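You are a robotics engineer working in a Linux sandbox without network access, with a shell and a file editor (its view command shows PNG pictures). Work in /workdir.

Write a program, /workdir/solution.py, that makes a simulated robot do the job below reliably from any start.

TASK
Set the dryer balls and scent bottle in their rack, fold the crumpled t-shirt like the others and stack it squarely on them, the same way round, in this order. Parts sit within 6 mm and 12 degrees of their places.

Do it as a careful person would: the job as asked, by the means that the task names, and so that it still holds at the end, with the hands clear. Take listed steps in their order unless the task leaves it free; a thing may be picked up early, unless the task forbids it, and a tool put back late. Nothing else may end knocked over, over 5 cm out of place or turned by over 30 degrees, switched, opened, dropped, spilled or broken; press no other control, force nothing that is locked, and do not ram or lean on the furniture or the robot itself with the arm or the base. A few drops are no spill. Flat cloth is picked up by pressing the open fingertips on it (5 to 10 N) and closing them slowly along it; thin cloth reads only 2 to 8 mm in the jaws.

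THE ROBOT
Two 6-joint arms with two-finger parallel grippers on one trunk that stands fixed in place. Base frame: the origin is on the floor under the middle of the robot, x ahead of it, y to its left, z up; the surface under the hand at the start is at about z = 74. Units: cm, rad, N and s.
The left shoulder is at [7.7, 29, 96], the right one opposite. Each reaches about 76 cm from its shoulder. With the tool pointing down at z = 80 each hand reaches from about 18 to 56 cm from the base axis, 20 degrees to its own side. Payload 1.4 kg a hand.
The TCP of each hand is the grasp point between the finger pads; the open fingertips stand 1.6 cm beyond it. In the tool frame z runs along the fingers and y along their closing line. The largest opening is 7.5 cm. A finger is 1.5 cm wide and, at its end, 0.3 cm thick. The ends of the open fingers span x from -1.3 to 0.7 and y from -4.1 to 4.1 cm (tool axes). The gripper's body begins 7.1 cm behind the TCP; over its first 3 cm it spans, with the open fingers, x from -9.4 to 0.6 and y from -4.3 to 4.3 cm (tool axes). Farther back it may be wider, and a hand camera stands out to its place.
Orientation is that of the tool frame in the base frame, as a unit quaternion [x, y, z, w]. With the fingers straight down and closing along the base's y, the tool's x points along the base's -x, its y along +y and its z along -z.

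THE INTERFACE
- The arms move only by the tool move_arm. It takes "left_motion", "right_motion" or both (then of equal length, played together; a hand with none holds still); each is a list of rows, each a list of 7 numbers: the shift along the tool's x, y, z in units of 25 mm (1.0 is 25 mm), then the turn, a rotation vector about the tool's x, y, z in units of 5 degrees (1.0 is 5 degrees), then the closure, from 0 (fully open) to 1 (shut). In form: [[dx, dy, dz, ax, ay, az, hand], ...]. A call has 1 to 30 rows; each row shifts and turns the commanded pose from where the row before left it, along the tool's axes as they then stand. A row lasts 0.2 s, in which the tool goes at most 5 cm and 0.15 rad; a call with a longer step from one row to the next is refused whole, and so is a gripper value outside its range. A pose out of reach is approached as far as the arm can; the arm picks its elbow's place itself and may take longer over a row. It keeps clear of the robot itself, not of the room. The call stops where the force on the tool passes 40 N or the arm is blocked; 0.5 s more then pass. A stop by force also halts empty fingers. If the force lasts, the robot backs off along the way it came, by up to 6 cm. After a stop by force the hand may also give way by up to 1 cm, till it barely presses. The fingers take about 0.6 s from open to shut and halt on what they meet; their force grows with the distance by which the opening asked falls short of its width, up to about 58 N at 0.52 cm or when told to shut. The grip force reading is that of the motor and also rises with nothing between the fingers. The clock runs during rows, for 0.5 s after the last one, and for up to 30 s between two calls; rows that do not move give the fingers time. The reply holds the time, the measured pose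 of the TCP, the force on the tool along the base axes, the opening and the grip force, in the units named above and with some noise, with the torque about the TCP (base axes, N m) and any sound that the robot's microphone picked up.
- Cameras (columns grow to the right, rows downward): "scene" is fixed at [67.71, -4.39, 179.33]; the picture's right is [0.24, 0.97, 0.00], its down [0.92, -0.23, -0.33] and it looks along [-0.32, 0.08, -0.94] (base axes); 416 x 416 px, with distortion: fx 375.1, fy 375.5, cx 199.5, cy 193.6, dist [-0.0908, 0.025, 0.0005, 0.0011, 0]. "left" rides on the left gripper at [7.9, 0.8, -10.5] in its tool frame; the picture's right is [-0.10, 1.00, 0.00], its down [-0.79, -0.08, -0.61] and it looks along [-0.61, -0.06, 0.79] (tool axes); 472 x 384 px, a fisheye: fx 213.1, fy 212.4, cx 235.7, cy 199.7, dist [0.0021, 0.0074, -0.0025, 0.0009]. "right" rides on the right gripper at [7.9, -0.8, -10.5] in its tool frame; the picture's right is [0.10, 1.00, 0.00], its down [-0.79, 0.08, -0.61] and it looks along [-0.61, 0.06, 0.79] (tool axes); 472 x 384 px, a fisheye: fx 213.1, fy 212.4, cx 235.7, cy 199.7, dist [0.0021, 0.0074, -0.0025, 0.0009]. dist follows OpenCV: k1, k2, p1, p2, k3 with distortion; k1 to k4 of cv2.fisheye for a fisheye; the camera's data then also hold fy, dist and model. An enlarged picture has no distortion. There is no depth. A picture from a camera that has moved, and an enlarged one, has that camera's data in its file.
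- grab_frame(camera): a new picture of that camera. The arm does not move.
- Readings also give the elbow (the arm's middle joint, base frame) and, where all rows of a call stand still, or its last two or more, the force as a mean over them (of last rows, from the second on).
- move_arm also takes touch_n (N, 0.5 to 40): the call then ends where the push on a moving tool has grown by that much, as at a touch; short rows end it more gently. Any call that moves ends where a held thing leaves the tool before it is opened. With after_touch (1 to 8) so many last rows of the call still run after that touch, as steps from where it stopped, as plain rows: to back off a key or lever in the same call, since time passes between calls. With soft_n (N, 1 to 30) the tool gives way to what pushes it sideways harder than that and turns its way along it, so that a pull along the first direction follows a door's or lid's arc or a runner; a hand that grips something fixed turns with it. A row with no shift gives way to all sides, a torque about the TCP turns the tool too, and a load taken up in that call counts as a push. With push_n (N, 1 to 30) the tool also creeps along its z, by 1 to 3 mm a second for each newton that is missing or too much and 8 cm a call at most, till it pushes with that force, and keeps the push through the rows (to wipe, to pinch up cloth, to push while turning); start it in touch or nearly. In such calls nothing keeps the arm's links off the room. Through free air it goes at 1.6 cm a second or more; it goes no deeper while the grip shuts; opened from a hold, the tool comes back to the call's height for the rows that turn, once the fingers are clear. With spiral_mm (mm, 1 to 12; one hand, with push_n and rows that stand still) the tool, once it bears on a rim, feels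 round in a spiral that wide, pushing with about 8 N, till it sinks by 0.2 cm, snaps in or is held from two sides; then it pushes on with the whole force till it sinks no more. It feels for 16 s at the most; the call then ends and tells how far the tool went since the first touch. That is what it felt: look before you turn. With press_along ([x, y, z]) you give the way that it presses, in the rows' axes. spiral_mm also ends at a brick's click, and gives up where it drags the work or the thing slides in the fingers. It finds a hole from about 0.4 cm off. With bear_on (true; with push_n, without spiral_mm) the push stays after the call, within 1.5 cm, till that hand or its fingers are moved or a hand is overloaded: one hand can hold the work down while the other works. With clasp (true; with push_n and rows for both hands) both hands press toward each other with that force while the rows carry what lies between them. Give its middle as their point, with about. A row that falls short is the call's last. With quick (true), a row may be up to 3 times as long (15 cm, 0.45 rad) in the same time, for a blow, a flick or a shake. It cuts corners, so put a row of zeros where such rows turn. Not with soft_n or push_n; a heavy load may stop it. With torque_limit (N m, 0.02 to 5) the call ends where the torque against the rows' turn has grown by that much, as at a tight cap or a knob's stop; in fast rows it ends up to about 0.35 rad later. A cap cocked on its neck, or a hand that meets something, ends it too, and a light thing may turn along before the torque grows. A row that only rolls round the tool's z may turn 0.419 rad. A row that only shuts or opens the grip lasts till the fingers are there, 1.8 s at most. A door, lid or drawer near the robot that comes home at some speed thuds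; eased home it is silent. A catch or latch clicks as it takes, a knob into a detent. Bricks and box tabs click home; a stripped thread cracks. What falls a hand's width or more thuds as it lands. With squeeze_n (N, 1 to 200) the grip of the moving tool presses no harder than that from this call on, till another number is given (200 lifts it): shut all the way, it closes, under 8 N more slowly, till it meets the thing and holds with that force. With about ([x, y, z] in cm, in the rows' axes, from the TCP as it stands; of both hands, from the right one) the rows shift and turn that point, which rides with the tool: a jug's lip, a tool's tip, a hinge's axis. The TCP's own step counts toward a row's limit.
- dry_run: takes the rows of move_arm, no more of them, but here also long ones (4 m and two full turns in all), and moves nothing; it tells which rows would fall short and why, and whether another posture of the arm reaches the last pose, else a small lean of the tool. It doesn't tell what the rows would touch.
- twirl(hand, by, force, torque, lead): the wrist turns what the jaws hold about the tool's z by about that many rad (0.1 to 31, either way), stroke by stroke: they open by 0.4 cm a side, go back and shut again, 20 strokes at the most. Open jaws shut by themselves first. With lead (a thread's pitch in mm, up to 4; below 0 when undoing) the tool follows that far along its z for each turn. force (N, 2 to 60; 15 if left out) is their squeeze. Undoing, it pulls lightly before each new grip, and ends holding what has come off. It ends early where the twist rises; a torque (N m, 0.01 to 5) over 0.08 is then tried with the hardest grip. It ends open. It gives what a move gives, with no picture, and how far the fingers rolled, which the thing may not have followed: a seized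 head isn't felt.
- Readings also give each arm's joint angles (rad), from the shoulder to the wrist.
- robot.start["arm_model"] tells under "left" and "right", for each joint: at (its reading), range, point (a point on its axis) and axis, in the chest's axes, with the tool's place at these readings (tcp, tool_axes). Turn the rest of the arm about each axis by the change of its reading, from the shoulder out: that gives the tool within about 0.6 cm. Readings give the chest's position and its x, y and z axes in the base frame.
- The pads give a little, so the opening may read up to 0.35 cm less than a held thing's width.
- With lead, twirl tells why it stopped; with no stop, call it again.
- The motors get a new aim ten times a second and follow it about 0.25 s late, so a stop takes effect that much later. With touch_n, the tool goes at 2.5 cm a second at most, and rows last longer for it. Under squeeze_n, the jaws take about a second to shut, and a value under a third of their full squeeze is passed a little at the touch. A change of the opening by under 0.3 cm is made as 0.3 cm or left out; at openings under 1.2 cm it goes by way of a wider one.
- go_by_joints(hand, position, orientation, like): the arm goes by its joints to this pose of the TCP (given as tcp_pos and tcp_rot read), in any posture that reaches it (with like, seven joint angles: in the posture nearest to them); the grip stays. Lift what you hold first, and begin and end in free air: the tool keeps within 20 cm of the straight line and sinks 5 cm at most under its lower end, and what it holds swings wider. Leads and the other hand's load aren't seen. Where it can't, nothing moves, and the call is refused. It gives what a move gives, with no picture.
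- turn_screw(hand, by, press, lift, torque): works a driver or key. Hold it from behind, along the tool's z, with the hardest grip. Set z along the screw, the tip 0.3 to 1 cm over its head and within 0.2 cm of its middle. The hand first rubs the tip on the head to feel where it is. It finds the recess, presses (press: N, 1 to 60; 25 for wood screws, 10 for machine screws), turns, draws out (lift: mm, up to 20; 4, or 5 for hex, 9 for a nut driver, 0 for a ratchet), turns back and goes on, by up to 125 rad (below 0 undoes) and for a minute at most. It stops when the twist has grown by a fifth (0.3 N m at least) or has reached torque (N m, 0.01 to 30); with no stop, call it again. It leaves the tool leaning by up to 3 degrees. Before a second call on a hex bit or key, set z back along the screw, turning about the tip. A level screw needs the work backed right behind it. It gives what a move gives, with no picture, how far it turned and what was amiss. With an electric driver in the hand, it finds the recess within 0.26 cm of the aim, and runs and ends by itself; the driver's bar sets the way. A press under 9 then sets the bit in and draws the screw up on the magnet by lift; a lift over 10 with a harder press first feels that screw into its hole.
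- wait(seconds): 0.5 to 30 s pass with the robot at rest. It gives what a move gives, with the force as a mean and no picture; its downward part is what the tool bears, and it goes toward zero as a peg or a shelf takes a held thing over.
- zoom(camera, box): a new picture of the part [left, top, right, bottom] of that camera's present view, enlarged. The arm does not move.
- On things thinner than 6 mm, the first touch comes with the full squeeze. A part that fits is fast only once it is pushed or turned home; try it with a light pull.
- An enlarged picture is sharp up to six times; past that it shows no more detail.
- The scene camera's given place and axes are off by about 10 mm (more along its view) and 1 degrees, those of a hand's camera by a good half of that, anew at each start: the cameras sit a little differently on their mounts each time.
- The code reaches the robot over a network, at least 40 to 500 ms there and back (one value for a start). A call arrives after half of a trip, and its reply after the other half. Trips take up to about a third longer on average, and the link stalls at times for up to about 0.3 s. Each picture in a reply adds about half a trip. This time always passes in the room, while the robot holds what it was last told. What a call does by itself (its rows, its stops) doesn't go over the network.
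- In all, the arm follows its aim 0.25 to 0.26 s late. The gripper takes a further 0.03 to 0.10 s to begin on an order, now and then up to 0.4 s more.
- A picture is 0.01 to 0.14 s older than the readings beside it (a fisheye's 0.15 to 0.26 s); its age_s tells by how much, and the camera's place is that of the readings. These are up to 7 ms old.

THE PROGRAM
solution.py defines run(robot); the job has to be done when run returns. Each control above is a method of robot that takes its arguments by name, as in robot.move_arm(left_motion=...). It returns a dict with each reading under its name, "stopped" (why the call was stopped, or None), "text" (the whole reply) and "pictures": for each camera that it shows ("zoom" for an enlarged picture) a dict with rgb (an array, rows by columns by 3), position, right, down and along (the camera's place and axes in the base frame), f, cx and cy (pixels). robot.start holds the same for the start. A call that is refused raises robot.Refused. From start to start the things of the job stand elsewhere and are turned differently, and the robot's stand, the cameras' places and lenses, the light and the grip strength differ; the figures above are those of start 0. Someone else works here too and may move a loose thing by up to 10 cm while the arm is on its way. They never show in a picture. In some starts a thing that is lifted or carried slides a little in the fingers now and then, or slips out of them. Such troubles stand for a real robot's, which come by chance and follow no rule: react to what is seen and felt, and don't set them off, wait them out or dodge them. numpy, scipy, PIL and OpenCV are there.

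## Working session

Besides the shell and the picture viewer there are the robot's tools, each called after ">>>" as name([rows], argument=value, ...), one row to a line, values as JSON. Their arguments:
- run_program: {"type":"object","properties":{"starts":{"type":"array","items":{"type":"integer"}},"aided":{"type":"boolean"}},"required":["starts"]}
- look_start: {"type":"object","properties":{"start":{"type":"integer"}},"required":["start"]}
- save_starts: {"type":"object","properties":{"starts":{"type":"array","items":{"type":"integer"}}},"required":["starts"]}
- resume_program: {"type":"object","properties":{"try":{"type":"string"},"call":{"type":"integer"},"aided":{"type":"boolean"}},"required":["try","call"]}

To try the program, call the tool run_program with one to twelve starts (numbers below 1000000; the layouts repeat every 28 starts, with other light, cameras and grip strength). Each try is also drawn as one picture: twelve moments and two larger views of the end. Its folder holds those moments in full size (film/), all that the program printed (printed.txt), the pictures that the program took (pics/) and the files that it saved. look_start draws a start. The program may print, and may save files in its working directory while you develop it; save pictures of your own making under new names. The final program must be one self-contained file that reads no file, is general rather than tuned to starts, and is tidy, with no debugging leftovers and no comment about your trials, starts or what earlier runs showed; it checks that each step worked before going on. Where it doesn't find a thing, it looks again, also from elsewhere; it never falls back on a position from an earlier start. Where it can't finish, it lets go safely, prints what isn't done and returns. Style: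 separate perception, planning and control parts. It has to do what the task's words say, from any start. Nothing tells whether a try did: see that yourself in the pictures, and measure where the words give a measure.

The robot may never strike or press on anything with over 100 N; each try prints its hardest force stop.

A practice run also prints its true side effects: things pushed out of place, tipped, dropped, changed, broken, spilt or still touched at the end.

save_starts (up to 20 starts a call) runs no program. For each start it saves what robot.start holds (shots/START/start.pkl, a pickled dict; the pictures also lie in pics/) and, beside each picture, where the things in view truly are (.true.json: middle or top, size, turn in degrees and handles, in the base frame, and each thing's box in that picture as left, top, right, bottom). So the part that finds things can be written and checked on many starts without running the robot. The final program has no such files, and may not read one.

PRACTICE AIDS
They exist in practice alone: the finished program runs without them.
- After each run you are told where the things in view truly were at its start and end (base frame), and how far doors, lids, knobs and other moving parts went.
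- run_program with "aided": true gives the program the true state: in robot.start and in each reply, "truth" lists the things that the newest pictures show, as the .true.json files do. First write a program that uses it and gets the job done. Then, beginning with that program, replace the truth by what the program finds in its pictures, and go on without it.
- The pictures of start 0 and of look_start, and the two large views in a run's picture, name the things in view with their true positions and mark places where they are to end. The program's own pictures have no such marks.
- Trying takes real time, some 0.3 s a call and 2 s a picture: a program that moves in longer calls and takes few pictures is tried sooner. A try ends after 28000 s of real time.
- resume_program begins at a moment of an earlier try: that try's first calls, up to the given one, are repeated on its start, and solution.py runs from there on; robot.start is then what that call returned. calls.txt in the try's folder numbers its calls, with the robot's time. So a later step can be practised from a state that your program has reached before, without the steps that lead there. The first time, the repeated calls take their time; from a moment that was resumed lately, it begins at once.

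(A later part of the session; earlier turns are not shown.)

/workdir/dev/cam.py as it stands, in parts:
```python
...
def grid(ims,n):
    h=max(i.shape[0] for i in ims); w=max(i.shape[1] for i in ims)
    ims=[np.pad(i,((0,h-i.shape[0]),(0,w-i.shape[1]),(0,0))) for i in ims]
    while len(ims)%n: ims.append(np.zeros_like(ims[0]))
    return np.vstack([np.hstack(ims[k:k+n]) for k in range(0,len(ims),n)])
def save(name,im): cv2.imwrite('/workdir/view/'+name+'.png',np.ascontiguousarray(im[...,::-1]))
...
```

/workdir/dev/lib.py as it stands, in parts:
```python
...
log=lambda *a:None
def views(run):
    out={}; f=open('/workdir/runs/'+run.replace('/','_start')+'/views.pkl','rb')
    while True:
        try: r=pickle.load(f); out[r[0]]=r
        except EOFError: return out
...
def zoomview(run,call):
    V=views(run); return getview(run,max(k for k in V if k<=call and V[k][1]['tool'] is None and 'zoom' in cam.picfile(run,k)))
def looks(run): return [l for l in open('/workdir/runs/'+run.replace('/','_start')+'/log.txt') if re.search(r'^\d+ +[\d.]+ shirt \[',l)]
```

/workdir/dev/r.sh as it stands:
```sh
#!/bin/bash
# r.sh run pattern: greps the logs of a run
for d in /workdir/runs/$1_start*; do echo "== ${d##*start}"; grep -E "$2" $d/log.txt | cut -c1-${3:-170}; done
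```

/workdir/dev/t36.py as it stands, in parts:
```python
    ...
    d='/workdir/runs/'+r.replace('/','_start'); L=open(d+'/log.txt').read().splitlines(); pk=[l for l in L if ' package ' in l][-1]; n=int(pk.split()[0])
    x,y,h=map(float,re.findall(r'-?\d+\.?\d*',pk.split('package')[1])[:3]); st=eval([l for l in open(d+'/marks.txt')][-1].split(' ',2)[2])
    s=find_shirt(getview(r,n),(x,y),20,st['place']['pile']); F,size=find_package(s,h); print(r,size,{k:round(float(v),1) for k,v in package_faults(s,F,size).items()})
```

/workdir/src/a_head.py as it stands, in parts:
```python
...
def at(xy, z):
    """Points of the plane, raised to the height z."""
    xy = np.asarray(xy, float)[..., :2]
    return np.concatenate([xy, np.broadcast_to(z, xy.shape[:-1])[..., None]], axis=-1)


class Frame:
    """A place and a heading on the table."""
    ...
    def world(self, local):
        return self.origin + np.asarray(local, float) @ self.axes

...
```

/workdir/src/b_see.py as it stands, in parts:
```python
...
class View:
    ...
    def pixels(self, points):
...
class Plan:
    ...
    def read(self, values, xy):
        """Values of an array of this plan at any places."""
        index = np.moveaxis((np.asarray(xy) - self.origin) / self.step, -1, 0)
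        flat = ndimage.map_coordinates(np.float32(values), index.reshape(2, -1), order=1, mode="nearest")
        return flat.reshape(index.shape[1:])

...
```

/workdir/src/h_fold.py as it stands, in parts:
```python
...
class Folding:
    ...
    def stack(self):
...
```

>>> run_program(starts=[22,3,0,2,5,7,9,11,13,16,18,20], aided=true)

```text
start 22: the program ran to its end; ended at 1080 s after 651 calls; force stops 2, the hardest at 41 N; side effects: db tee is still touched; picture: runs/060_start22/film.png
truly, at the start (base frame, cm): wooden ball rack middle [34.9, 36.3, 74.9], turned -57.0 degrees; wool dryer ball middle [35.3, 17.1, 76.6], turned 146.0 degrees; wool dryer ball middle [45.0, 18.6, 76.6], turned 114.0 degrees; wool dryer ball middle [55.8, 10.1, 76.6], turned 120.0 degrees; wool dryer ball middle [34.0, -18.4, 76.6], turned 70.0 degrees; wool dryer ball middle [25.8, 4.8, 76.6], turned 4.0 degrees; wool dryer ball middle [18.7, -3.3, 76.6], turned 85.0 degrees; scent bottle middle [26.9, -7.5, 77.2], turned 39.0 degrees; teal t-shirt middle [42.2, -4.0, 76.2], its own corners (two of the hem, then the upper outer ends) [[37.1, -6.3, 74.3], [42.6, -3.4, 74.2], [45.4, -10.2, 74.1], [37.8, 7.5, 74.1]], the middle of its top edge [46.7, -0.5, 74.2], 22% lying open; folded teal t-shirt middle [41.8, -36.8, 77.1], turned -105.0 degrees; folded teal t-shirt middle [41.6, -36.5, 75.0], turned -108.0 degrees
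truly, at the end (base frame, cm): wooden ball rack middle [34.9, 36.3, 74.9], turned -57.0 degrees; wool dryer ball middle [36.9, 41.5, 77.5], turned -61.0 degrees; wool dryer ball middle [40.4, 35.9, 77.5], turned -167.0 degrees; wool dryer ball middle [35.0, 32.5, 77.5], turned 167.0 degrees; wool dryer ball middle [31.5, 38.0, 77.5], turned -175.0 degrees; wool dryer ball middle [29.4, 29.0, 77.5], turned 115.0 degrees; wool dryer ball middle [26.0, 34.5, 77.5], turned 114.0 degrees; scent bottle middle [43.5, 41.7, 77.7], turned 129.0 degrees; teal t-shirt middle [50.4, 3.3, 75.2], its own corners (two of the hem, then the upper outer ends) [[52.9, -11.2, 75.7], [49.1, -9.1, 75.7], [64.9, 20.7, 77.6], [42.9, -4.7, 74.4]], the middle of its top edge [42.8, 17.2, 74.2], 56% lying open; folded teal t-shirt middle [41.6, -36.5, 75.0], turned -108.0 degrees; folded teal t-shirt middle [41.8, -36.8, 77.1], turned -105.0 degrees
Spreading the shirt: the arm was stopped in row 3 (right hand): the force on the tool passed its limit at 41 N (the readings are from after the stop).
Spreading the shirt: the arm was stopped in row 1 (right hand): the force on the tool passed its limit at 40 N (the readings are from after the stop).
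Folding the shirt in half: the right hand holds no cloth.
Folding the shirt anew: it does not lie stretched out.
Spreading the shirt: the left hand holds no cloth.
CRASH TimeoutError('cap') [('shift', 1637), ('move', 1619), ('_send', 1599), ('call', 2769)]

start 3: the program ran to its end; ended at 605 s after 436 calls; force stops 1, the hardest at 40 N; side effects: none; picture: runs/060_start3/film.png
truly, at the start (base frame, cm): wooden ball rack middle [47.7, 28.1, 74.9], turned -123.0 degrees; wool dryer ball middle [45.4, 7.5, 76.6], turned 142.0 degrees; wool dryer ball middle [40.4, -10.7, 76.6], turned -173.0 degrees; wool dryer ball middle [57.7, 3.4, 76.6], turned 76.0 degrees; wool dryer ball middle [34.9, 5.4, 76.6], turned 11.0 degrees; wool dryer ball middle [42.3, -29.7, 76.6], turned 165.0 degrees; wool dryer ball middle [35.7, -19.8, 76.6], turned -127.0 degrees; scent bottle middle [42.5, -20.4, 77.2], turned 17.0 degrees; teal t-shirt middle [61.4, -20.5, 76.2], its own corners (two of the hem, then the upper outer ends) [[56.8, -23.6, 74.3], [61.7, -19.8, 74.2], [65.6, -26.1, 74.1], [55.3, -9.8, 74.2]], the middle of its top edge [65.4, -16.3, 74.2], 22% lying open
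truly, at the end (base frame, cm): wooden ball rack middle [47.6, 28.1, 74.9], turned -123.0 degrees; wool dryer ball middle [49.6, 22.8, 77.5], turned 83.0 degrees; wool dryer ball middle [47.8, 32.0, 77.5], turned -149.0 degrees; wool dryer ball middle [38.8, 29.9, 77.5], turned 46.0 degrees; wool dryer ball middle [53.1, 28.4, 77.5], turned -9.0 degrees; wool dryer ball middle [44.2, 26.4, 77.5], turned -141.0 degrees; wool dryer ball middle [42.3, 35.6, 77.5], turned -74.0 degrees; scent bottle middle [56.1, 22.6, 77.7], turned 82.0 degrees; teal t-shirt middle [59.6, -52.9, 79.5], its own corners (two of the hem, then the upper outer ends) [[68.4, -55.9, 79.0], [66.0, -60.2, 79.5], [54.3, -54.3, 79.3], [58.2, -55.2, 80.4]], the middle of its top edge [70.1, -56.8, 79.3], 26% lying open; folded teal t-shirt middle [60.8, -53.4, 77.1], turned -107.0 degrees; folded teal t-shirt middle [60.7, -53.0, 75.0], turned -109.0 degrees
Racking a ball: the ball is not where it was.
Spreading the shirt: the left hand holds no cloth.
Done.

start 0: the program ran to its end; ended at 482 s after 317 calls; force stops 0; side effects: none; picture: runs/060_start0/film.png
truly, at the start (base frame, cm): wooden ball rack middle [43.7, 32.5, 74.9], turned 52.0 degrees; wool dryer ball middle [33.1, 14.4, 76.6], turned 109.0 degrees; wool dryer ball middle [34.1, -15.7, 76.6], turned -49.0 degrees; wool dryer ball middle [44.7, 9.2, 76.6], turned 97.0 degrees; wool dryer ball middle [67.0, 13.1, 76.6], turned 160.0 degrees; wool dryer ball middle [34.4, 4.3, 76.6], turned -27.0 degrees; wool dryer ball middle [32.4, -31.6, 76.6], turned 64.0 degrees; scent bottle middle [36.9, -5.1, 77.2], turned -6.0 degrees; teal t-shirt middle [52.2, -14.0, 76.2], its own corners (two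 of the hem, then the upper outer ends) [[47.1, -16.4, 74.3], [52.6, -13.4, 74.2], [55.4, -20.2, 74.1], [47.8, -2.5, 74.1]], the middle of its top edge [56.7, -10.5, 74.2], 22% lying open
truly, at the end (base frame, cm): wooden ball rack middle [43.7, 32.5, 74.9], turned 52.0 degrees; wool dryer ball middle [52.4, 29.9, 77.5], turned 111.0 degrees; wool dryer ball middle [43.3, 28.6, 77.5], turned -30.0 degrees; wool dryer ball middle [47.4, 33.9, 77.5], turned 80.0 degrees; wool dryer ball middle [38.2, 32.7, 77.5], turned 138.0 degrees; wool dryer ball middle [48.3, 24.7, 77.5], turned 77.0 degrees; wool dryer ball middle [42.2, 37.9, 77.5], turned 162.0 degrees; scent bottle middle [36.0, 38.8, 77.7], turned 61.0 degrees; teal t-shirt middle [55.4, -54.5, 79.6], its own corners (two of the hem, then the upper outer ends) [[64.8, -48.3, 80.9], [62.5, -60.4, 79.0], [53.4, -50.7, 78.7], [52.9, -52.8, 80.2]], the middle of its top edge [66.1, -55.6, 79.0], 26% lying open; folded teal t-shirt middle [56.1, -53.7, 77.1], turned -91.0 degrees; folded teal t-shirt middle [56.0, -53.5, 75.0], turned -93.0 degrees; wooden tray middle [45.0, 73.0, 75.1], turned -90.0 degrees
Done.

start 2: the program ran to its end; ended at 1081 s after 778 calls; force stops 0; side effects: db tee is still touched; picture: runs/060_start2/film.png
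truly, at the start (base frame, cm): wooden ball rack middle [49.5, 23.3, 74.9], turned -90.0 degrees; wool dryer ball middle [52.9, -1.8, 76.6], turned -128.0 degrees; wool dryer ball middle [43.6, 10.1, 76.6], turned 119.0 degrees; wool dryer ball middle [62.5, 8.9, 76.6], turned -62.0 degrees; wool dryer ball middle [34.7, 0.2, 76.6], turned 135.0 degrees; wool dryer ball middle [35.8, -9.1, 76.6], turned 171.0 degrees; wool dryer ball middle [45.2, -36.2, 76.6], turned 119.0 degrees; scent bottle middle [37.2, -28.9, 77.2], turned 89.0 degrees; teal t-shirt middle [53.6, -23.2, 76.2], its own corners (two of the hem, then the upper outer ends) [[48.5, -25.6, 74.3], [54.0, -22.7, 74.2], [56.9, -29.4, 74.1], [49.1, -11.8, 74.2]], the middle of its top edge [58.1, -19.7, 74.2], 22% lying open
truly, at the end (base frame, cm): wooden ball rack middle [41.0, 23.9, 74.9], turned -87.0 degrees; wool dryer ball middle [39.0, 27.2, 77.5], turned -88.0 degrees; wool dryer ball middle [45.2, 27.4, 77.5], turned -158.0 degrees; wool dryer ball middle [32.7, 20.3, 77.5], turned -56.0 degrees; wool dryer ball middle [45.6, 20.8, 77.5], turned 179.0 degrees; wool dryer ball middle [39.2, 20.5, 77.5], turned -140.0 degrees; wool dryer ball middle [32.4, 26.8, 77.5], turned -151.0 degrees; scent bottle middle [51.1, 24.4, 77.7], turned 168.0 degrees; teal t-shirt middle [51.9, -20.6, 74.8], its own corners (two of the hem, then the upper outer ends) [[71.6, -13.1, 75.3], [70.9, -18.1, 75.6], [44.6, -32.2, 74.1], [45.7, -23.8, 76.4]], the middle of its top edge [32.7, -22.4, 74.2], 56% lying open; folded teal t-shirt middle [44.1, -56.8, 75.0], turned -118.0 degrees; folded teal t-shirt middle [44.3, -57.7, 77.1], turned -115.0 degrees; wooden tray middle [45.0, 68.0, 75.1], turned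 -90.0 degrees
Racking a bottle: the bottle does not go into its socket.
Racking a bottle: the bottle does not go into its socket.
Folding the shirt anew: size, not square.
Spreading the shirt: the right hand holds no cloth.
Spreading the shirt: the right hand holds no cloth.
Spreading the shirt: the arm fell short of a pose.
Letting the shirt go: the arm fell short of a pose.
CRASH TimeoutError('cap') [('shift', 1637), ('move', 1619), ('_send', 1599), ('call', 2769)]

start 5: the program ran to its end; ended at 1087 s after 790 calls; force stops 0; side effects: none; picture: runs/060_start5/film.png
truly, at the start (base frame, cm): wooden ball rack middle [40.8, 1.0, 74.9], turned 98.0 degrees; wool dryer ball middle [60.7, -14.8, 76.6], turned 80.0 degrees; wool dryer ball middle [46.1, -15.7, 76.6], turned -77.0 degrees; wool dryer ball middle [60.9, -5.5, 76.6], turned 21.0 degrees; wool dryer ball middle [32.1, -14.6, 76.6], turned -140.0 degrees; wool dryer ball middle [30.6, -25.5, 76.6], turned -121.0 degrees; wool dryer ball middle [36.9, -48.0, 76.6], turned 153.0 degrees; scent bottle middle [37.9, -36.6, 77.2], turned -31.0 degrees; teal t-shirt middle [52.2, -34.0, 76.2], its own corners (two of the hem, then the upper outer ends) [[47.1, -36.3, 74.3], [52.6, -33.4, 74.2], [55.4, -40.2, 74.1], [47.8, -22.5, 74.1]], the middle of its top edge [56.7, -30.5, 74.2], 22% lying open; wooden tray middle [45.0, 53.0, 75.1], turned -90.0 degrees
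truly, at the end (base frame, cm): wooden ball rack middle [41.8, 4.4, 74.9], turned 103.0 degrees; wool dryer ball middle [33.4, 28.5, 76.1], turned -101.0 degrees; wool dryer ball middle [40.6, 37.8, 76.5], turned -46.0 degrees; wool dryer ball middle [36.6, 6.6, 77.5], turned 106.0 degrees; wool dryer ball middle [50.8, 3.2, 77.5], turned -144.0 degrees; wool dryer ball middle [38.2, 0.3, 77.5], turned -32.0 degrees; wool dryer ball middle [47.2, 38.6, 76.5], turned -124.0 degrees; scent bottle middle [32.0, 2.1, 77.7], turned 32.0 degrees; teal t-shirt middle [52.9, -33.9, 74.8], its own corners (two of the hem, then the upper outer ends) [[60.3, -9.4, 74.5], [37.0, -16.1, 74.2], [43.8, -43.6, 74.1], [64.4, -37.8, 75.5]], the middle of its top edge [56.1, -46.3, 74.2], 76% lying open; folded teal t-shirt middle [47.4, -74.0, 75.0], turned -120.0 degrees; folded teal t-shirt middle [47.6, -74.9, 77.1], turned -117.0 degrees
Spreading the shirt: the left hand holds no cloth.
Spreading the shirt: the arm fell short of a pose.
Clearing the table: the arm fell short of a pose.
Clearing the table: the arm fell short of a pose.
Clearing the table: the arm fell short of a pose.
Spreading the shirt: the arm fell short of a pose.
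CRASH TimeoutError('cap') [('travel', 1641), ('move', 1619), ('_send', 1599), ('call', 2769)]

start 7: the program ran to its end; ended at 547 s after 336 calls; force stops 0; side effects: none; picture: runs/060_start7/film.png
truly, at the start (base frame, cm): wooden ball rack middle [58.3, 23.9, 74.9], turned 109.0 degrees; wool dryer ball middle [29.5, 8.9, 76.6], turned -100.0 degrees; wool dryer ball middle [41.9, 3.8, 76.6], turned -153.0 degrees; wool dryer ball middle [52.7, -0.5, 76.6], turned -169.0 degrees; wool dryer ball middle [35.9, -4.8, 76.6], turned 31.0 degrees; wool dryer ball middle [22.0, -7.3, 76.6], turned 46.0 degrees; wool dryer ball middle [27.9, -15.9, 76.6], turned -156.0 degrees; scent bottle middle [44.9, -31.1, 77.2], turned 112.0 degrees; teal t-shirt middle [47.2, -19.0, 76.2], its own corners (two of the hem, then the upper outer ends) [[42.1, -21.4, 74.3], [47.6, -18.4, 74.2], [50.4, -25.2, 74.1], [42.8, -7.5, 74.1]], the middle of its top edge [51.7, -15.5, 74.2], 22% lying open; folded teal t-shirt middle [39.1, -48.4, 77.1], turned -74.0 degrees; folded teal t-shirt middle [39.0, -47.6, 75.0], turned -76.0 degrees
truly, at the end (base frame, cm): wooden ball rack middle [58.3, 23.9, 74.9], turned 109.0 degrees; wool dryer ball middle [61.1, 21.4, 77.6], turned -68.0 degrees; wool dryer ball middle [67.3, 23.4, 77.6], turned -119.0 degrees; wool dryer ball middle [59.1, 27.6, 77.5], turned -85.0 degrees; wool dryer ball middle [65.2, 29.6, 77.5], turned 48.0 degrees; wool dryer ball middle [55.0, 19.3, 77.5], turned 57.0 degrees; wool dryer ball middle [53.0, 25.6, 77.5], turned -33.0 degrees; scent bottle middle [48.8, 20.7, 77.7], turned -43.0 degrees; teal t-shirt middle [38.8, -49.7, 79.5], its own corners (two of the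 hem, then the upper outer ends) [[48.1, -46.4, 79.2], [49.3, -49.0, 79.1], [35.2, -49.7, 78.9], [37.8, -49.9, 80.2]], the middle of its top edge [49.7, -49.9, 79.3], 28% lying open; folded teal t-shirt middle [39.1, -48.4, 77.1], turned -74.0 degrees; folded teal t-shirt middle [39.0, -47.6, 75.0], turned -76.0 degrees; wooden tray middle [40.0, 68.0, 75.1], turned -90.0 degrees
Racking a ball: the ball is not where it was.
Done.

start 9: the program ran to its end; ended at 634 s after 343 calls; force stops 0; side effects: none; picture: runs/060_start9/film.png
truly, at the start (base frame, cm): wooden ball rack middle [48.6, 32.5, 74.9], turned 97.0 degrees; wool dryer ball middle [20.8, 21.3, 76.6], turned -18.0 degrees; wool dryer ball middle [44.4, 19.1, 76.6], turned 96.0 degrees; wool dryer ball middle [44.3, 9.4, 76.6], turned -158.0 degrees; wool dryer ball middle [32.7, 13.1, 76.6], turned -149.0 degrees; wool dryer ball middle [25.0, -1.1, 76.6], turned -71.0 degrees; wool dryer ball middle [28.9, -16.2, 76.6], turned -179.0 degrees; scent bottle middle [35.7, -23.2, 77.2], turned 116.0 degrees; teal t-shirt middle [45.9, -11.9, 76.2], its own corners (two of the hem, then the upper outer ends) [[40.5, -13.1, 74.3], [46.4, -11.4, 74.2], [47.8, -18.6, 74.1], [43.9, 0.3, 74.2]], the middle of its top edge [51.1, -9.3, 74.2], 22% lying open; folded teal t-shirt middle [36.5, -42.1, 77.1], turned -94.0 degrees; folded teal t-shirt middle [36.4, -42.2, 75.0], turned -97.0 degrees
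truly, at the end (base frame, cm): wooden ball rack middle [48.6, 32.5, 74.9], turned 97.0 degrees; wool dryer ball middle [43.6, 35.2, 77.5], turned -15.0 degrees; wool dryer ball middle [57.4, 30.3, 77.5], turned 11.0 degrees; wool dryer ball middle [56.7, 36.9, 77.5], turned 134.0 degrees; wool dryer ball middle [51.0, 29.4, 77.5], turned -96.0 degrees; wool dryer ball middle [44.5, 28.6, 77.5], turned -3.0 degrees; wool dryer ball middle [50.2, 36.0, 77.5], turned -106.0 degrees; scent bottle middle [38.7, 31.2, 77.7], turned -160.0 degrees; teal t-shirt middle [35.3, -43.7, 79.7], its own corners (two of the hem, then the upper outer ends) [[44.8, -41.5, 78.7], [42.0, -47.2, 79.0], [29.1, -44.6, 78.8], [36.0, -43.3, 79.3]], the middle of its top edge [45.9, -46.5, 80.1], 26% lying open; folded teal t-shirt middle [36.5, -42.1, 77.1], turned -94.0 degrees; folded teal t-shirt middle [36.4, -42.2, 75.0], turned -97.0 degrees; wooden tray middle [35.0, 78.0, 75.1], turned -90.0 degrees
Racking a ball: the ball is not where it was.
Done.

start 11: the program ran to its end; ended at 1081 s after 715 calls; force stops 0; side effects: db tee is still touched; picture: runs/060_start11/film.png
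truly, at the start (base frame, cm): wooden ball rack middle [61.0, 17.3, 74.9], turned -113.0 degrees; wool dryer ball middle [32.1, 14.3, 76.6], turned -162.0 degrees; wool dryer ball middle [39.8, 11.0, 76.6], turned -94.0 degrees; wool dryer ball middle [29.9, -7.4, 76.6], turned 8.0 degrees; wool dryer ball middle [41.3, 2.7, 76.6], turned 70.0 degrees; wool dryer ball middle [53.4, -0.5, 76.6], turned -77.0 degrees; wool dryer ball middle [42.6, -26.8, 76.6], turned 177.0 degrees; scent bottle middle [22.0, -0.6, 77.2], turned -113.0 degrees; teal t-shirt middle [50.7, -17.5, 76.2], its own corners (two of the hem, then the upper outer ends) [[45.7, -20.0, 74.3], [51.1, -17.0, 74.2], [54.1, -23.7, 74.1], [46.1, -6.1, 74.2]], the middle of its top edge [55.2, -13.9, 74.2], 22% lying open; folded teal t-shirt middle [52.4, -45.1, 77.1], turned -88.0 degrees; folded teal t-shirt middle [52.2, -44.8, 75.0], turned -91.0 degrees
truly, at the end (base frame, cm): wooden ball rack middle [53.7, 18.1, 74.9], turned -125.0 degrees; wool dryer ball middle [55.6, 12.8, 77.5], turned -49.0 degrees; wool dryer ball middle [50.1, 16.5, 77.5], turned -117.0 degrees; wool dryer ball middle [59.3, 18.3, 77.5], turned 57.0 degrees; wool dryer ball middle [53.9, 22.0, 77.5], turned 99.0 degrees; wool dryer ball middle [48.7, 25.7, 77.5], turned -78.0 degrees; wool dryer ball middle [44.9, 20.3, 77.5], turned -157.0 degrees; scent bottle middle [59.6, 10.4, 79.0], turned -158.0 degrees; teal t-shirt middle [50.5, -12.8, 74.9], its own corners (two of the hem, then the upper outer ends) [[34.3, 3.8, 74.1], [34.0, -24.7, 74.1], [61.9, -31.7, 75.0], [62.9, 5.4, 76.6]], the middle of its top edge [50.0, -13.6, 75.4], 65% lying open; folded teal t-shirt middle [52.2, -44.8, 75.0], turned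 -91.0 degrees; folded teal t-shirt middle [52.4, -45.1, 77.1], turned -88.0 degrees
Racking a bottle: the arm was stopped in row 28 (left hand): the arm was blocked (hand on something outside).
Racking a bottle: the bottle does not go into its socket.
Racking a ball: the ball is not where it was.
Racking a bottle: the rack is not seen from the hand.
Folding the shirt anew: size, collar not in the middle.
CRASH TimeoutError('cap') [('shut', 1679), ('set_opening', 1676), ('_send', 1599), ('call', 2769)]

start 13: the program ran to its end; ended at 1081 s after 727 calls; force stops 0; side effects: db tee is still touched; picture: runs/060_start13/film.png
truly, at the start (base frame, cm): wooden ball rack middle [42.6, 21.8, 74.9], turned -177.0 degrees; wool dryer ball middle [63.8, 6.7, 76.6], turned 173.0 degrees; wool dryer ball middle [47.9, -2.9, 76.6], turned 65.0 degrees; wool dryer ball middle [55.6, 6.9, 76.6], turned 171.0 degrees; wool dryer ball middle [37.2, -1.8, 76.6], turned -54.0 degrees; wool dryer ball middle [35.6, -11.1, 76.6], turned -157.0 degrees; wool dryer ball middle [33.3, -32.2, 76.6], turned -127.0 degrees; scent bottle middle [42.7, -30.8, 77.2], turned -17.0 degrees; teal t-shirt middle [54.9, -22.7, 76.2], its own corners (two of the hem, then the upper outer ends) [[50.0, -25.5, 74.3], [55.2, -22.1, 74.2], [58.7, -28.6, 74.1], [49.5, -11.7, 74.2]], the middle of its top edge [59.1, -18.8, 74.2], 22% lying open
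truly, at the end (base frame, cm): wooden ball rack middle [42.4, 21.9, 74.9], turned -178.0 degrees; wool dryer ball middle [38.8, 30.2, 77.5], turned -130.0 degrees; wool dryer ball middle [45.4, 30.5, 77.4], turned -178.0 degrees; wool dryer ball middle [39.4, 17.2, 77.5], turned -124.0 degrees; wool dryer ball middle [46.0, 17.5, 77.5], turned 3.0 degrees; wool dryer ball middle [45.6, 24.0, 77.5], turned 178.0 degrees; wool dryer ball middle [39.0, 23.7, 77.5], turned 16.0 degrees; scent bottle middle [42.9, 11.8, 77.7], turned 39.0 degrees; teal t-shirt middle [49.3, -17.1, 74.8], its own corners (two of the hem, then the upper outer ends) [[70.1, -11.6, 76.5], [69.5, -15.5, 76.3], [46.2, -31.2, 74.1], [39.4, -7.4, 74.1]], the middle of its top edge [29.6, -21.0, 74.2], 63% lying open; wooden tray middle [45.0, 68.0, 75.1], turned -90.0 degrees
Folding the shirt anew: size.
CRASH TimeoutError('cap') [('shift', 1637), ('move', 1619), ('_send', 1599), ('call', 2769)]

start 16: the program ran to its end; ended at 811 s after 587 calls; force stops 0; side effects: none; picture: runs/060_start16/film.png
truly, at the start (base frame, cm): wooden ball rack middle [57.4, 24.6, 74.9], turned 143.0 degrees; wool dryer ball middle [35.6, 13.0, 76.6], turned -27.0 degrees; wool dryer ball middle [45.4, 3.7, 76.6], turned -10.0 degrees; wool dryer ball middle [54.1, 0.6, 76.6], turned 0.0 degrees; wool dryer ball middle [40.2, -9.1, 76.6], turned 179.0 degrees; wool dryer ball middle [37.9, -19.6, 76.6], turned -74.0 degrees; wool dryer ball middle [39.7, -34.5, 76.6], turned 126.0 degrees; scent bottle middle [58.3, -32.7, 77.2], turned 75.0 degrees; teal t-shirt middle [60.5, -19.5, 76.2], its own corners (two of the hem, then the upper outer ends) [[55.2, -21.3, 74.3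], [60.9, -18.9, 74.2], [63.1, -26.0, 74.1], [57.3, -7.6, 74.2]], the middle of its top edge [65.4, -16.4, 74.2], 22% lying open; wooden tray middle [50.0, 68.0, 75.1], turned -90.0 degrees
truly, at the end (base frame, cm): wooden ball rack middle [51.3, 24.9, 74.9], turned 122.0 degrees; wool dryer ball middle [60.2, 26.7, 77.5], turned 39.0 degrees; wool dryer ball middle [56.7, 32.1, 77.5], turned 132.0 degrees; wool dryer ball middle [51.3, 28.7, 77.6], turned 53.0 degrees; wool dryer ball middle [54.8, 23.2, 77.5], turned -98.0 degrees; wool dryer ball middle [49.2, 19.7, 77.5], turned 52.0 degrees; wool dryer ball middle [45.7, 25.3, 77.5], turned -121.0 degrees; scent bottle middle [43.0, 19.5, 77.7], turned -112.0 degrees; teal t-shirt middle [56.9, -59.3, 79.5], its own corners (two of the hem, then the upper outer ends) [[66.4, -54.2, 78.7], [66.2, -59.7, 79.3], [51.4, -57.6, 78.6], [58.7, -55.0, 80.2]], the middle of its top edge [68.0, -59.5, 79.4], 27% lying open; folded teal t-shirt middle [56.2, -57.4, 77.1], turned -80.0 degrees; folded teal t-shirt middle [56.1, -56.4, 75.0], turned -82.0 degrees; wooden tray middle [50.0, 68.0, 75.1], turned -90.0 degrees
Racking a bottle: the bottle does not go into its socket.
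Racking a bottle: the bottle does not go into its socket.
Racking a ball: the ball is not where it was.
Done.

start 18: the program ran to its end; ended at 1084 s after 738 calls; force stops 1, the hardest at 40 N; side effects: db tee is still touched; picture: runs/060_start18/film.png
truly, at the start (base frame, cm): wooden ball rack middle [46.0, 16.3, 74.9], turned 32.0 degrees; wool dryer ball middle [29.5, 3.3, 76.6], turned 2.0 degrees; wool dryer ball middle [48.8, -11.9, 76.6], turned -170.0 degrees; wool dryer ball middle [43.2, -4.1, 76.6], turned 110.0 degrees; wool dryer ball middle [28.6, 12.9, 76.6], turned 172.0 degrees; wool dryer ball middle [25.0, -15.0, 76.6], turned 8.0 degrees; wool dryer ball middle [33.5, -4.8, 76.6], turned 92.0 degrees; scent bottle middle [22.3, -42.2, 77.2], turned -97.0 degrees; teal t-shirt middle [42.2, -24.0, 76.2], its own corners (two of the hem, then the upper outer ends) [[37.1, -26.4, 74.3], [42.6, -23.4, 74.2], [45.4, -30.2, 74.1], [37.8, -12.5, 74.1]], the middle of its top edge [46.7, -20.5, 74.2], 22% lying open
truly, at the end (base frame, cm): wooden ball rack middle [43.1, 17.6, 74.9], turned 40.0 degrees; wool dryer ball middle [46.0, 9.0, 77.5], turned 91.0 degrees; wool dryer ball middle [42.7, 23.1, 77.5], turned -121.0 degrees; wool dryer ball middle [41.9, 14.0, 77.5], turned 97.0 degrees; wool dryer ball middle [46.9, 18.3, 77.5], turned -175.0 degrees; wool dryer ball middle [37.7, 19.0, 77.5], turned -80.0 degrees; wool dryer ball middle [51.1, 13.3, 77.5], turned 82.0 degrees; scent bottle middle [36.6, 25.3, 77.7], turned -88.0 degrees; teal t-shirt middle [47.0, -18.1, 74.7], its own corners (two of the hem, then the upper outer ends) [[65.7, 2.8, 74.9], [68.7, -26.7, 74.4], [36.7, -34.3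, 74.6], [36.1, -8.1, 74.2]], the middle of its top edge [29.0, -22.3, 74.2], 80% lying open; folded teal t-shirt middle [36.0, -63.4, 75.0], turned -63.0 degrees; folded teal t-shirt middle [36.4, -63.3, 77.1], turned -61.0 degrees
Racking a bottle: the bottle does not go into its socket.
Racking a bottle: the bottle does not stand in its socket.
Racking a bottle: the fallen bottle is not where it was.
Racking a bottle: the bottle is not where it was.
Racking a bottle: the bottle is not where it was.
Folding a side in: the arm was stopped in row 3 (right hand): the force on the tool passed its limit at 40 N (the readings are from after the stop).
Folding the shirt anew: size, not square, something sticks out, collar not in the middle.
CRASH TimeoutError('cap') [('carry', 2394), ('move', 1619), ('_send', 1599), ('call', 2769)]

start 20: the program ran to its end; ended at 1085 s after 767 calls; force stops 1, the hardest at 40 N; side effects: db tee is still touched; picture: runs/060_start20/film.png
truly, at the start (base frame, cm): wooden ball rack middle [42.1, 14.5, 74.9], turned -78.0 degrees; wool dryer ball middle [22.3, 9.9, 76.6], turned -114.0 degrees; wool dryer ball middle [39.6, -1.9, 76.6], turned 14.0 degrees; wool dryer ball middle [48.8, 0.4, 76.6], turned 49.0 degrees; wool dryer ball middle [27.7, -15.3, 76.6], turned -73.0 degrees; wool dryer ball middle [25.5, -7.5, 76.6], turned -98.0 degrees; wool dryer ball middle [21.4, -28.4, 76.6], turned -167.0 degrees; scent bottle middle [31.5, -30.8, 77.2], turned -88.0 degrees; teal t-shirt middle [42.2, -24.0, 76.2], its own corners (two of the hem, then the upper outer ends) [[37.1, -26.4, 74.3], [42.6, -23.4, 74.2], [45.4, -30.2, 74.1], [37.8, -12.5, 74.1]], the middle of its top edge [46.7, -20.5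, 74.2], 22% lying open
truly, at the end (base frame, cm): wooden ball rack middle [37.6, 15.0, 74.9], turned -70.0 degrees; wool dryer ball middle [28.5, 15.3, 77.5], turned 177.0 degrees; wool dryer ball middle [42.9, 13.4, 77.5], turned -14.0 degrees; wool dryer ball middle [40.7, 19.7, 77.5], turned 141.0 degrees; wool dryer ball middle [36.8, 11.2, 77.5], turned 0.0 degrees; wool dryer ball middle [30.6, 9.1, 77.5], turned -2.0 degrees; wool dryer ball middle [34.7, 17.4, 77.5], turned -7.0 degrees; scent bottle middle [47.1, 18.3, 77.7], turned -51.0 degrees; teal t-shirt middle [43.5, -21.3, 74.7], its own corners (two of the hem, then the upper outer ends) [[33.6, -11.7, 75.4], [34.0, -38.0, 74.7], [58.2, -38.6, 74.9], [50.8, -6.2, 76.0]], the middle of its top edge [60.6, -16.6, 74.2], 72% lying open; folded teal t-shirt middle [43.7, -63.7, 75.0], turned -111.0 degrees; folded teal t-shirt middle [43.9, -64.2, 77.1], turned -109.0 degrees
Racking a bottle: the bottle has gone.
Spreading the shirt: the left hand holds no cloth.
Folding the shirt anew: size, not square, collar not in the middle, print.
Spreading the shirt: the left hand holds no cloth.
Folding the shirt anew: it is too wide.
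Spreading the shirt: the arm was stopped in row 1 (right hand): the force on the tool passed its limit at 40 N (the readings are from after the stop) (hand on the other arm).
Spreading the shirt: the arm fell short of a pose.
CRASH TimeoutError('cap') [('release', 2404), ('set_opening', 1676), ('_send', 1599), ('call', 2769)]
```

```bash
cd /workdir; python dev/sp.py 060; dev/r.sh 060 " package | jut|end ON" 200 | sed -E 's/ +/ /g; s/corners.*//; s/TRUE.*//'
```

```text
== 0 >320/.33/2.6 p>1256/.06/1.1 Sp>1361/.06/0.3   F302 halfp pkg[Done.]
== 2 >333/.30/2.5 p>1157/.08/1.3 Sp>1321/.07/0.5  F493 halfp pkg[size, not square.]>397/.24/2.5^ pt>586/.31/2.2^ pt>1278/.29/0.8 Hp[nocloth]>1288/.26/0.8 Hp[nocloth]>1290/.25/0.8 p[short][short]>1295/.25/0.7 Hp>1259/.10/0.7^ SSSHp>1232/.09/0.5^ Sp>1201/.35/1.4 p>1388/.05/0.7 Sp>1405/.09/0.6   F1002[CRASH TimeoutError('ca]
== 3 >331/.30/2.5 p[nocloth]>329/.33/2.5 p>1211/.05/1.3 Sp>1429/.07/0.6   F414 halfp! pkg[Done.]
== 5 >337/.30/2.5 T>426/.27/2.8 T>481/.31/2.5 p[nocloth]>484/.31/2.5 pt>1023/.12/1.5^ SSSp>1383/.19/0.8 SSSHpt>1232/.16/0.8^ SSSHp>1187/.38/0.8 Hpt>1346/.18/0.7^ SSSHpt>1265/.28/0.7 Hp[short][short][short][short]>1265/.28/0.6 Hp[short]>1266/.30/0.7 p>1325/.12/0.5^ SSSHpt>1266/.14/0.9 SSST>1255/.10/0.9 SSST>1244/.11/0.7 SSSHpt>1225/.24/1.0^  p[CRASH TimeoutError('ca]
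== 7 >333/.31/2.5 p>1183/.08/1.3 Sp>1339/.13/0.7 Sp>1428/.14/0.4   F369 halfp pkg[Done.]
== 9 >333/.32/2.5 p>1087/.11/1.2 Sp>1366/.07/0.3   F389 halfp pkg[Done.]
== 11 >336/.33/2.5 p>1176/.08/1.4 Sp>1401/.08/0.5  F747 halfp pkg[size, collar not in th]>528/.11/2.5^ pt>538/.29/2.4 pt>1078/.35/1.1 p>979/.29/1.7  p[CRASH TimeoutError('ca]
== 13 >332/.35/2.5 p>1193/.06/1.3 Sp>1371/.05/0.5  F329 halfp pkg[size.]>388/.27/2.5^ pt>561/.25/2.5 pt>1063/.34/1.3 p>981/.35/1.9 pt>1294/.36/0.9 p>1052/.42/1.6 pt>1244/.39/0.7 Hp>1388/.07/0.3^ SSSHp>1287/.11/0.5^ Sp>1110/.35/1.7 p>1113/.32/1.5 p>1208/.38/0.8 Hp>1143/.10/1.2^ SSSp>1237/.10/1.0 Sp>1312/.05/0.4   F1027[CRASH TimeoutError('ca]
== 16 >328/.31/2.5 p>1229/.07/1.1 Sp>1400/.07/0.4   F620 halfp pkg[Done.]
== 18 >324/.35/2.6 p>1066/.08/1.4 Sp>1376/.04/0.6  F495![stop] halfp pkg[size, not square, some]>434/.32/2.5^ pt>593/.16/2.3 p>1256/.35/0.4 Hp>1152/.09/1.3^ Sp>1099/.37/1.5 pt>723/.30/2.3^ p>1064/.23/1.4 pt>997/.24/1.4^ p>928/.15/1.9 Sp>1110/.16/0.9  Sp[CRASH TimeoutError('ca]
== 20 >336/.31/2.6 p>1230/.08/1.2 Sp[nocloth]>1376/.16/0.5  F410 halfp pkg[size, not square, coll]>411/.34/2.5 p[nocloth]>400/.29/2.6^ pt>836/.34/2.0 p>1152/.32/1.3^ p>890/.15/2.0 Sp>1327/.13/0.5  F719[it is too wide.]>751/.19/2.2 SSSp![stop]>753/.23/2.3 p[short]>486/.28/2.5 pt>723/.31/2.3 pt>1118/.35/0.8 Hp>1148/.22/0.7^ Sp>1116/.21/1.1 Sp>1334/.32/0.6  Hp[CRASH TimeoutError('ca]
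== 22 >333/.32/2.5 p![stop]>331/.31/2.5 p![stop]>333/.31/2.5 p>1255/.08/1.1 Sp>1389/.07/0.3  F382 halfp[nocloth][it does not lie stretc]>377/.20/2.5^ pt>559/.33/2.5 p[nocloth]>546/.30/2.5 pt>677/.33/2.3 pt>1031/.30/1.4^ pt>1206/.21/1.1 SSSpt>1135/.12/0.9^ SSSpt>1156/.28/1.1 pt>1108/.37/0.9^ pt>943/.39/1.7 p>881/.13/1.7^  SSSp[CRASH TimeoutError('ca]
== 0
295 446.9 jut 0.9 duck [-5.1 0.3]
295 446.9 package [50. 0.2] 9.3 size [21.8 20.3] fill 0.90 
317 481.7 end ON PILE centre [-0.7 -0.8] neck [10. -1.7] 
== 11
604 909.7 jut 1.3 duck [-3.6 -2.1]
604 909.7 package [49.7 -7.6] 0.7 size [23.2 26.3] fill 0.87 
== 13
359 478.8 jut 0.7 duck [-5. 0.6]
359 478.8 package [ 50.7 -19.9] 10.0 size [21.4 21. ] fill 0.86 
== 16
547 762.1 jut 0.8 duck [-4.6 -0. ]
547 762.1 package [ 52.8 -15.3] 5.9 size [21.9 20.3] fill 0.88 
587 810.7 end ON PILE centre [ 0.4 -2. ] neck [11.3 -4.1] 
== 18
463 646.1 jut 1.7 duck [-4.8 3.4]
463 646.1 package [ 48.8 -23.6] 11.5 size [22.8 22.8] fill 0.83 
== 2
476 621.8 jut 1.0 duck [-4.7 0.5]
476 621.8 package [ 50.2 -15.3] 12.2 size [22.1 22.1] fill 0.81 
== 20
420 539.1 jut 0.8 duck [9. 9.]
420 539.1 package [ 44.3 -14.1] 14.2 size [24.1 21.6] fill 0.79 
== 22
== 3
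415 570.7 jut 1.1 duck [-5. 0.5]
415 570.7 package [53.2 -3.5] -0.1 size [22.1 20.5] fill 0.87 
436 604.6 end ON PILE centre [-1.3 0.1] neck [ 9.9 -0.5] 
== 5
== 7
315 515.1 jut 0.5 duck [-6. -0.3]
315 515.1 package [46.5 -1.4] -0.0 size [21.7 20.8] fill 0.90 
336 546.6 end ON PILE centre [-0.6 -1.2] neck [ 9.8 -4.4] 
== 9
312 579.2 jut 0.4 duck [-4.7 0.9]
312 579.2 package [46.3 0.7] -4.0 size [21.3 19.9] fill 0.89 
343 633.4 end ON PILE centre [-1.1 -1.7] neck [ 9.7 -3.7] 
```

```bash
cd /workdir/dev; cat strips.py; cat > pk.py <<'EOF'
import sys
from lib import *
# pk.py run/start ... : flat shirt, strip, hanging neck, package, in the strip's frame
def topview(v, F, z, lo=-6, hi=50, half=26, s=5):
    a=hi-(np.arange((hi-lo)*s)+.5)/s; b=half-(np.arange(2*half*s)+.5)/s; P=F.world(np.stack(np.meshgrid(a,b,indexing='ij'),-1)); uv=v.pixels(at(P,z)).astype(np.float32)
    im=cv2.remap(v.rgb,uv[...,0],uv[...,1],cv2.INTER_CUBIC); im=(255*(im/255.)**.7).astype(np.uint8)
    for y in (-9.45,9.45): im[::4,int((half-y)*s)]=255
    return im
ims=[]
for r in sys.argv[1:]:
    r,_,k=r.partition(':'); k=int(k or 0)
    L=open('/workdir/runs/'+r.replace('/','_start')+'/log.txt').read().splitlines()
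    i=[i for i,l in enumerate(L) if ' package ' in l][k]; j=max(j for j in range(i) if ' half [' in L[j]); f=max(f for f in range(j) if ' shirt [' in L[f])
    st=max(f for f in range(j) if ' strip [' in L[f]); hm=[h for h in range(j,i) if ' hem ' in L[h] and 'aside' in L[h]][-1]
    x,y,h=map(float,re.findall(r'-?\d+\.?\d*',L[j].split('half')[1])[:3]); F=Frame((x,y),h); n=lambda q:int(L[q].split()[0])
    row=[topview(zoomview(r,n(f)),F,74.4),topview(zoomview(r,n(st)),F,74.6,half=14),topview(zoomview(r,n(hm)),F,74.6,half=14),topview(zoomview(r,n(i)),F,75,half=16)]
    cv2.putText(row[0],r,(4,14),0,.5,(255,255,0)); ims.append(np.hstack(row))
cam.save('a',cam.grid(ims,2))
EOF
python pk.py 060/0 060/11 060/13 060/18 060/2 060/20 060/3 060/7
```

```text
import sys
from lib import *
# strips.py run/start ... : the shirt after each fold (at each 'strip'/'package' line), rectified in the shirt's frame
def topview(v, F, s=4):
    a=50-(np.arange(56*s)+.5)/s; b=26-(np.arange(52*s)+.5)/s; P=F.world(np.stack(np.meshgrid(a,b,indexing='ij'),-1)); uv=v.pixels(at(P,74.8)).astype(np.float32)
    im=cv2.remap(v.rgb,uv[...,0],uv[...,1],cv2.INTER_CUBIC); im=(255*(im/255.)**.7).astype(np.uint8)
    for y in (-9.5,9.5): cv2.line(im,(int((26-y)*s),0),(int((26-y)*s),12),(255,0,0),1); cv2.line(im,(int((26-y)*s),56*s-12),(int((26-y)*s),56*s),(255,0,0),1)
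    return im
ims=[]
for r in sys.argv[1:]:
    d='/workdir/runs/'+r.replace('/','_start'); L=open(d+'/log.txt').read().splitlines()
    marks=[l for l in open(d+'/marks.txt') if l.startswith('sides')]
    if not marks: continue
    F=eval(marks[-1].split(' ',2)[2])['fold']['frame']; n0=int(marks[-1].split()[1])
    ns=[int(l.split()[0]) for l in L if (' strip [' in l or ' package ' in l) and int(l.split()[0])>=n0][:6]
    row=[topview(getview(r,n),F) for n in ns]
    for im,n in zip(row,ns): cv2.putText(im,'%s:%d'%(r,n),(4,14),0,.45,(255,255,0))
    ims+=row+[0*row[0]]*(6-len(row))
cam.save('a',cam.grid(ims,6))
```

View /workdir/view/a.png

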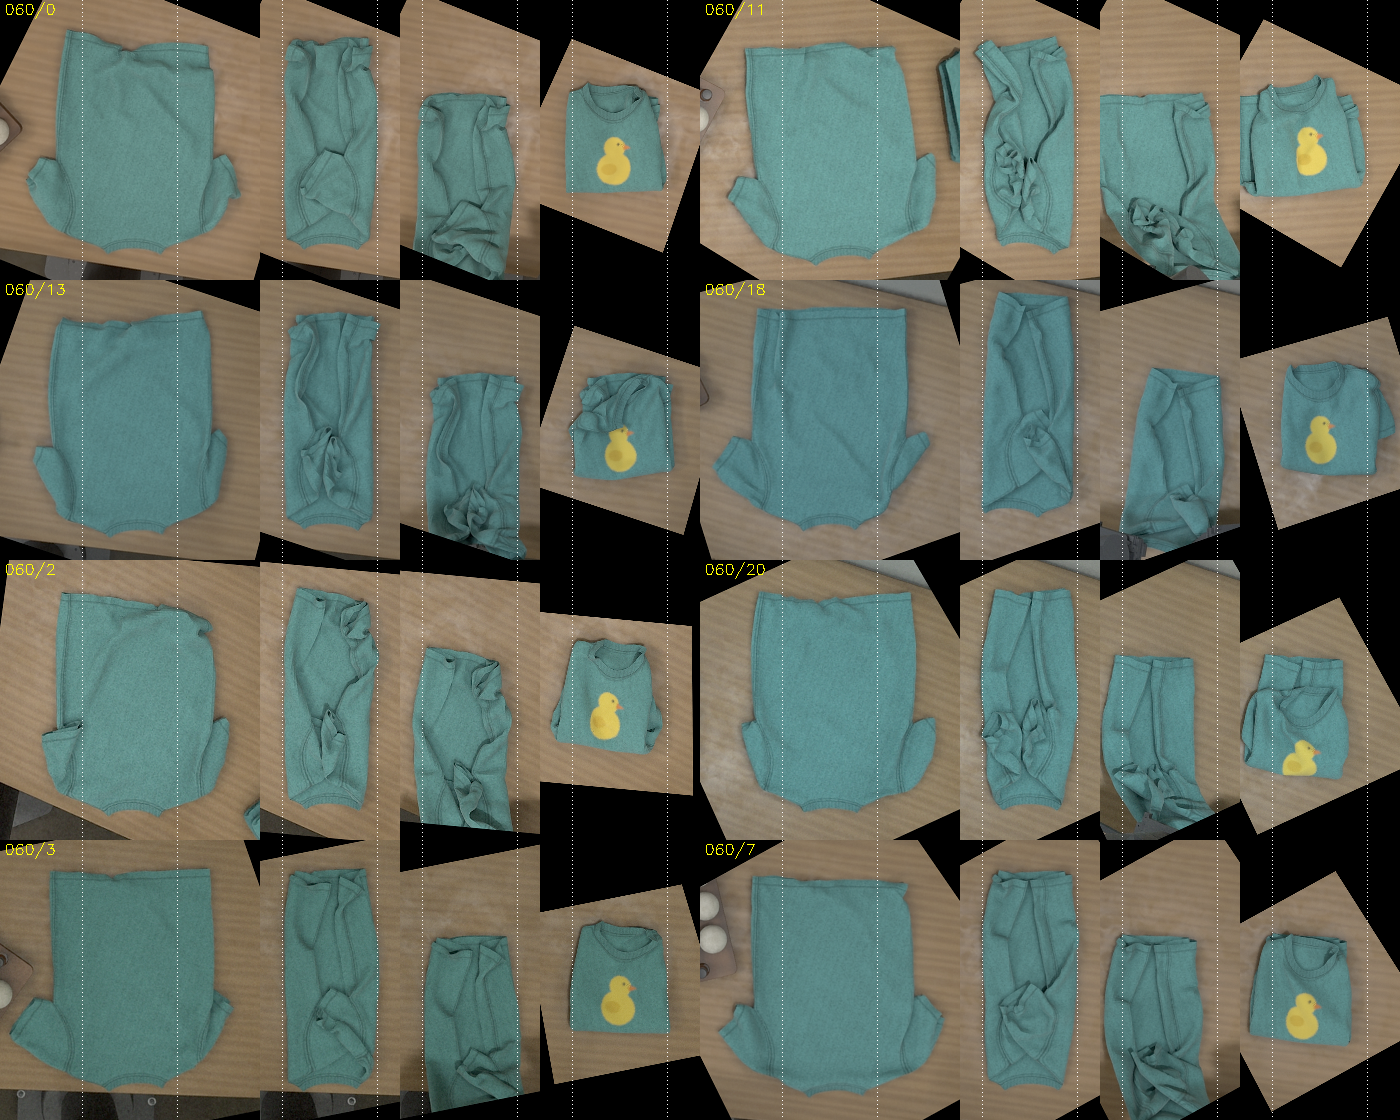

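```bash
cd /workdir/dev; cat sv.py; python sv.py 060/2:4,5,9,10,11,12,13 060/13:9,10,11,12,13,15,16,17 060/18:5,6,7,8 060/20:13,14,15,16,17
```

```text
# sv.py RUN/START:k,k ... : the shirt at the k-th look of the spreading
exec(open('/workdir/dev/lib.py').read())
import sys
ims=[]; n=5
for a in sys.argv[1:]:
    if a.startswith('n='): n=int(a[2:]); continue
    r,ks=a.split(':')
    L=[l for l in open('/workdir/runs/'+r.replace('/','_start')+'/log.txt') if re.search(r'^\d+ +[\d.]+ shirt \[',l)]
    for k in map(int,ks.split(',')):
        l=L[k]; call=int(l.split()[0]); c=np.array(re.search(r'shirt \[(.*?)\]',l)[1].split(),float)
        v=zoomview(r,call); plan=Plan(v,c,29,CLOTH_Z,0.19); im=show(plan); im=(255*(im/255.)**.7).astype(np.uint8)
        m=re.search(r'area (\d+) collar \[.*?\] (-?\d+) ([\d.]+) body \[.*?\] (-?\d+) ([\d.]+)',l)
        cv2.putText(im,f'{r}:{k} {m[1]} {m[3]} {m[5]}',(4,14),0,.45,(255,255,0)); ims.append(im)
cam.save('a',cam.grid(ims,min(n,len(ims))))Traceback (most recent call last):
  File "/workdir/dev/sv.py", line 10, in <module>
    l=L[k]; call=int(l.split()[0]); c=np.array(re.search(r'shirt \[(.*?)\]',l)[1].split(),float)
      ~^^^
IndexError: list index out of range
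```

```bash
cd /workdir/dev; python sv.py 060/2:4,5,9,10,11,12,13 060/13:9,10,11,12,13,15,16,17 060/18:5,6,7,8 060/20:12,13,14,15,16 n=6
```

```text
(no output)
```

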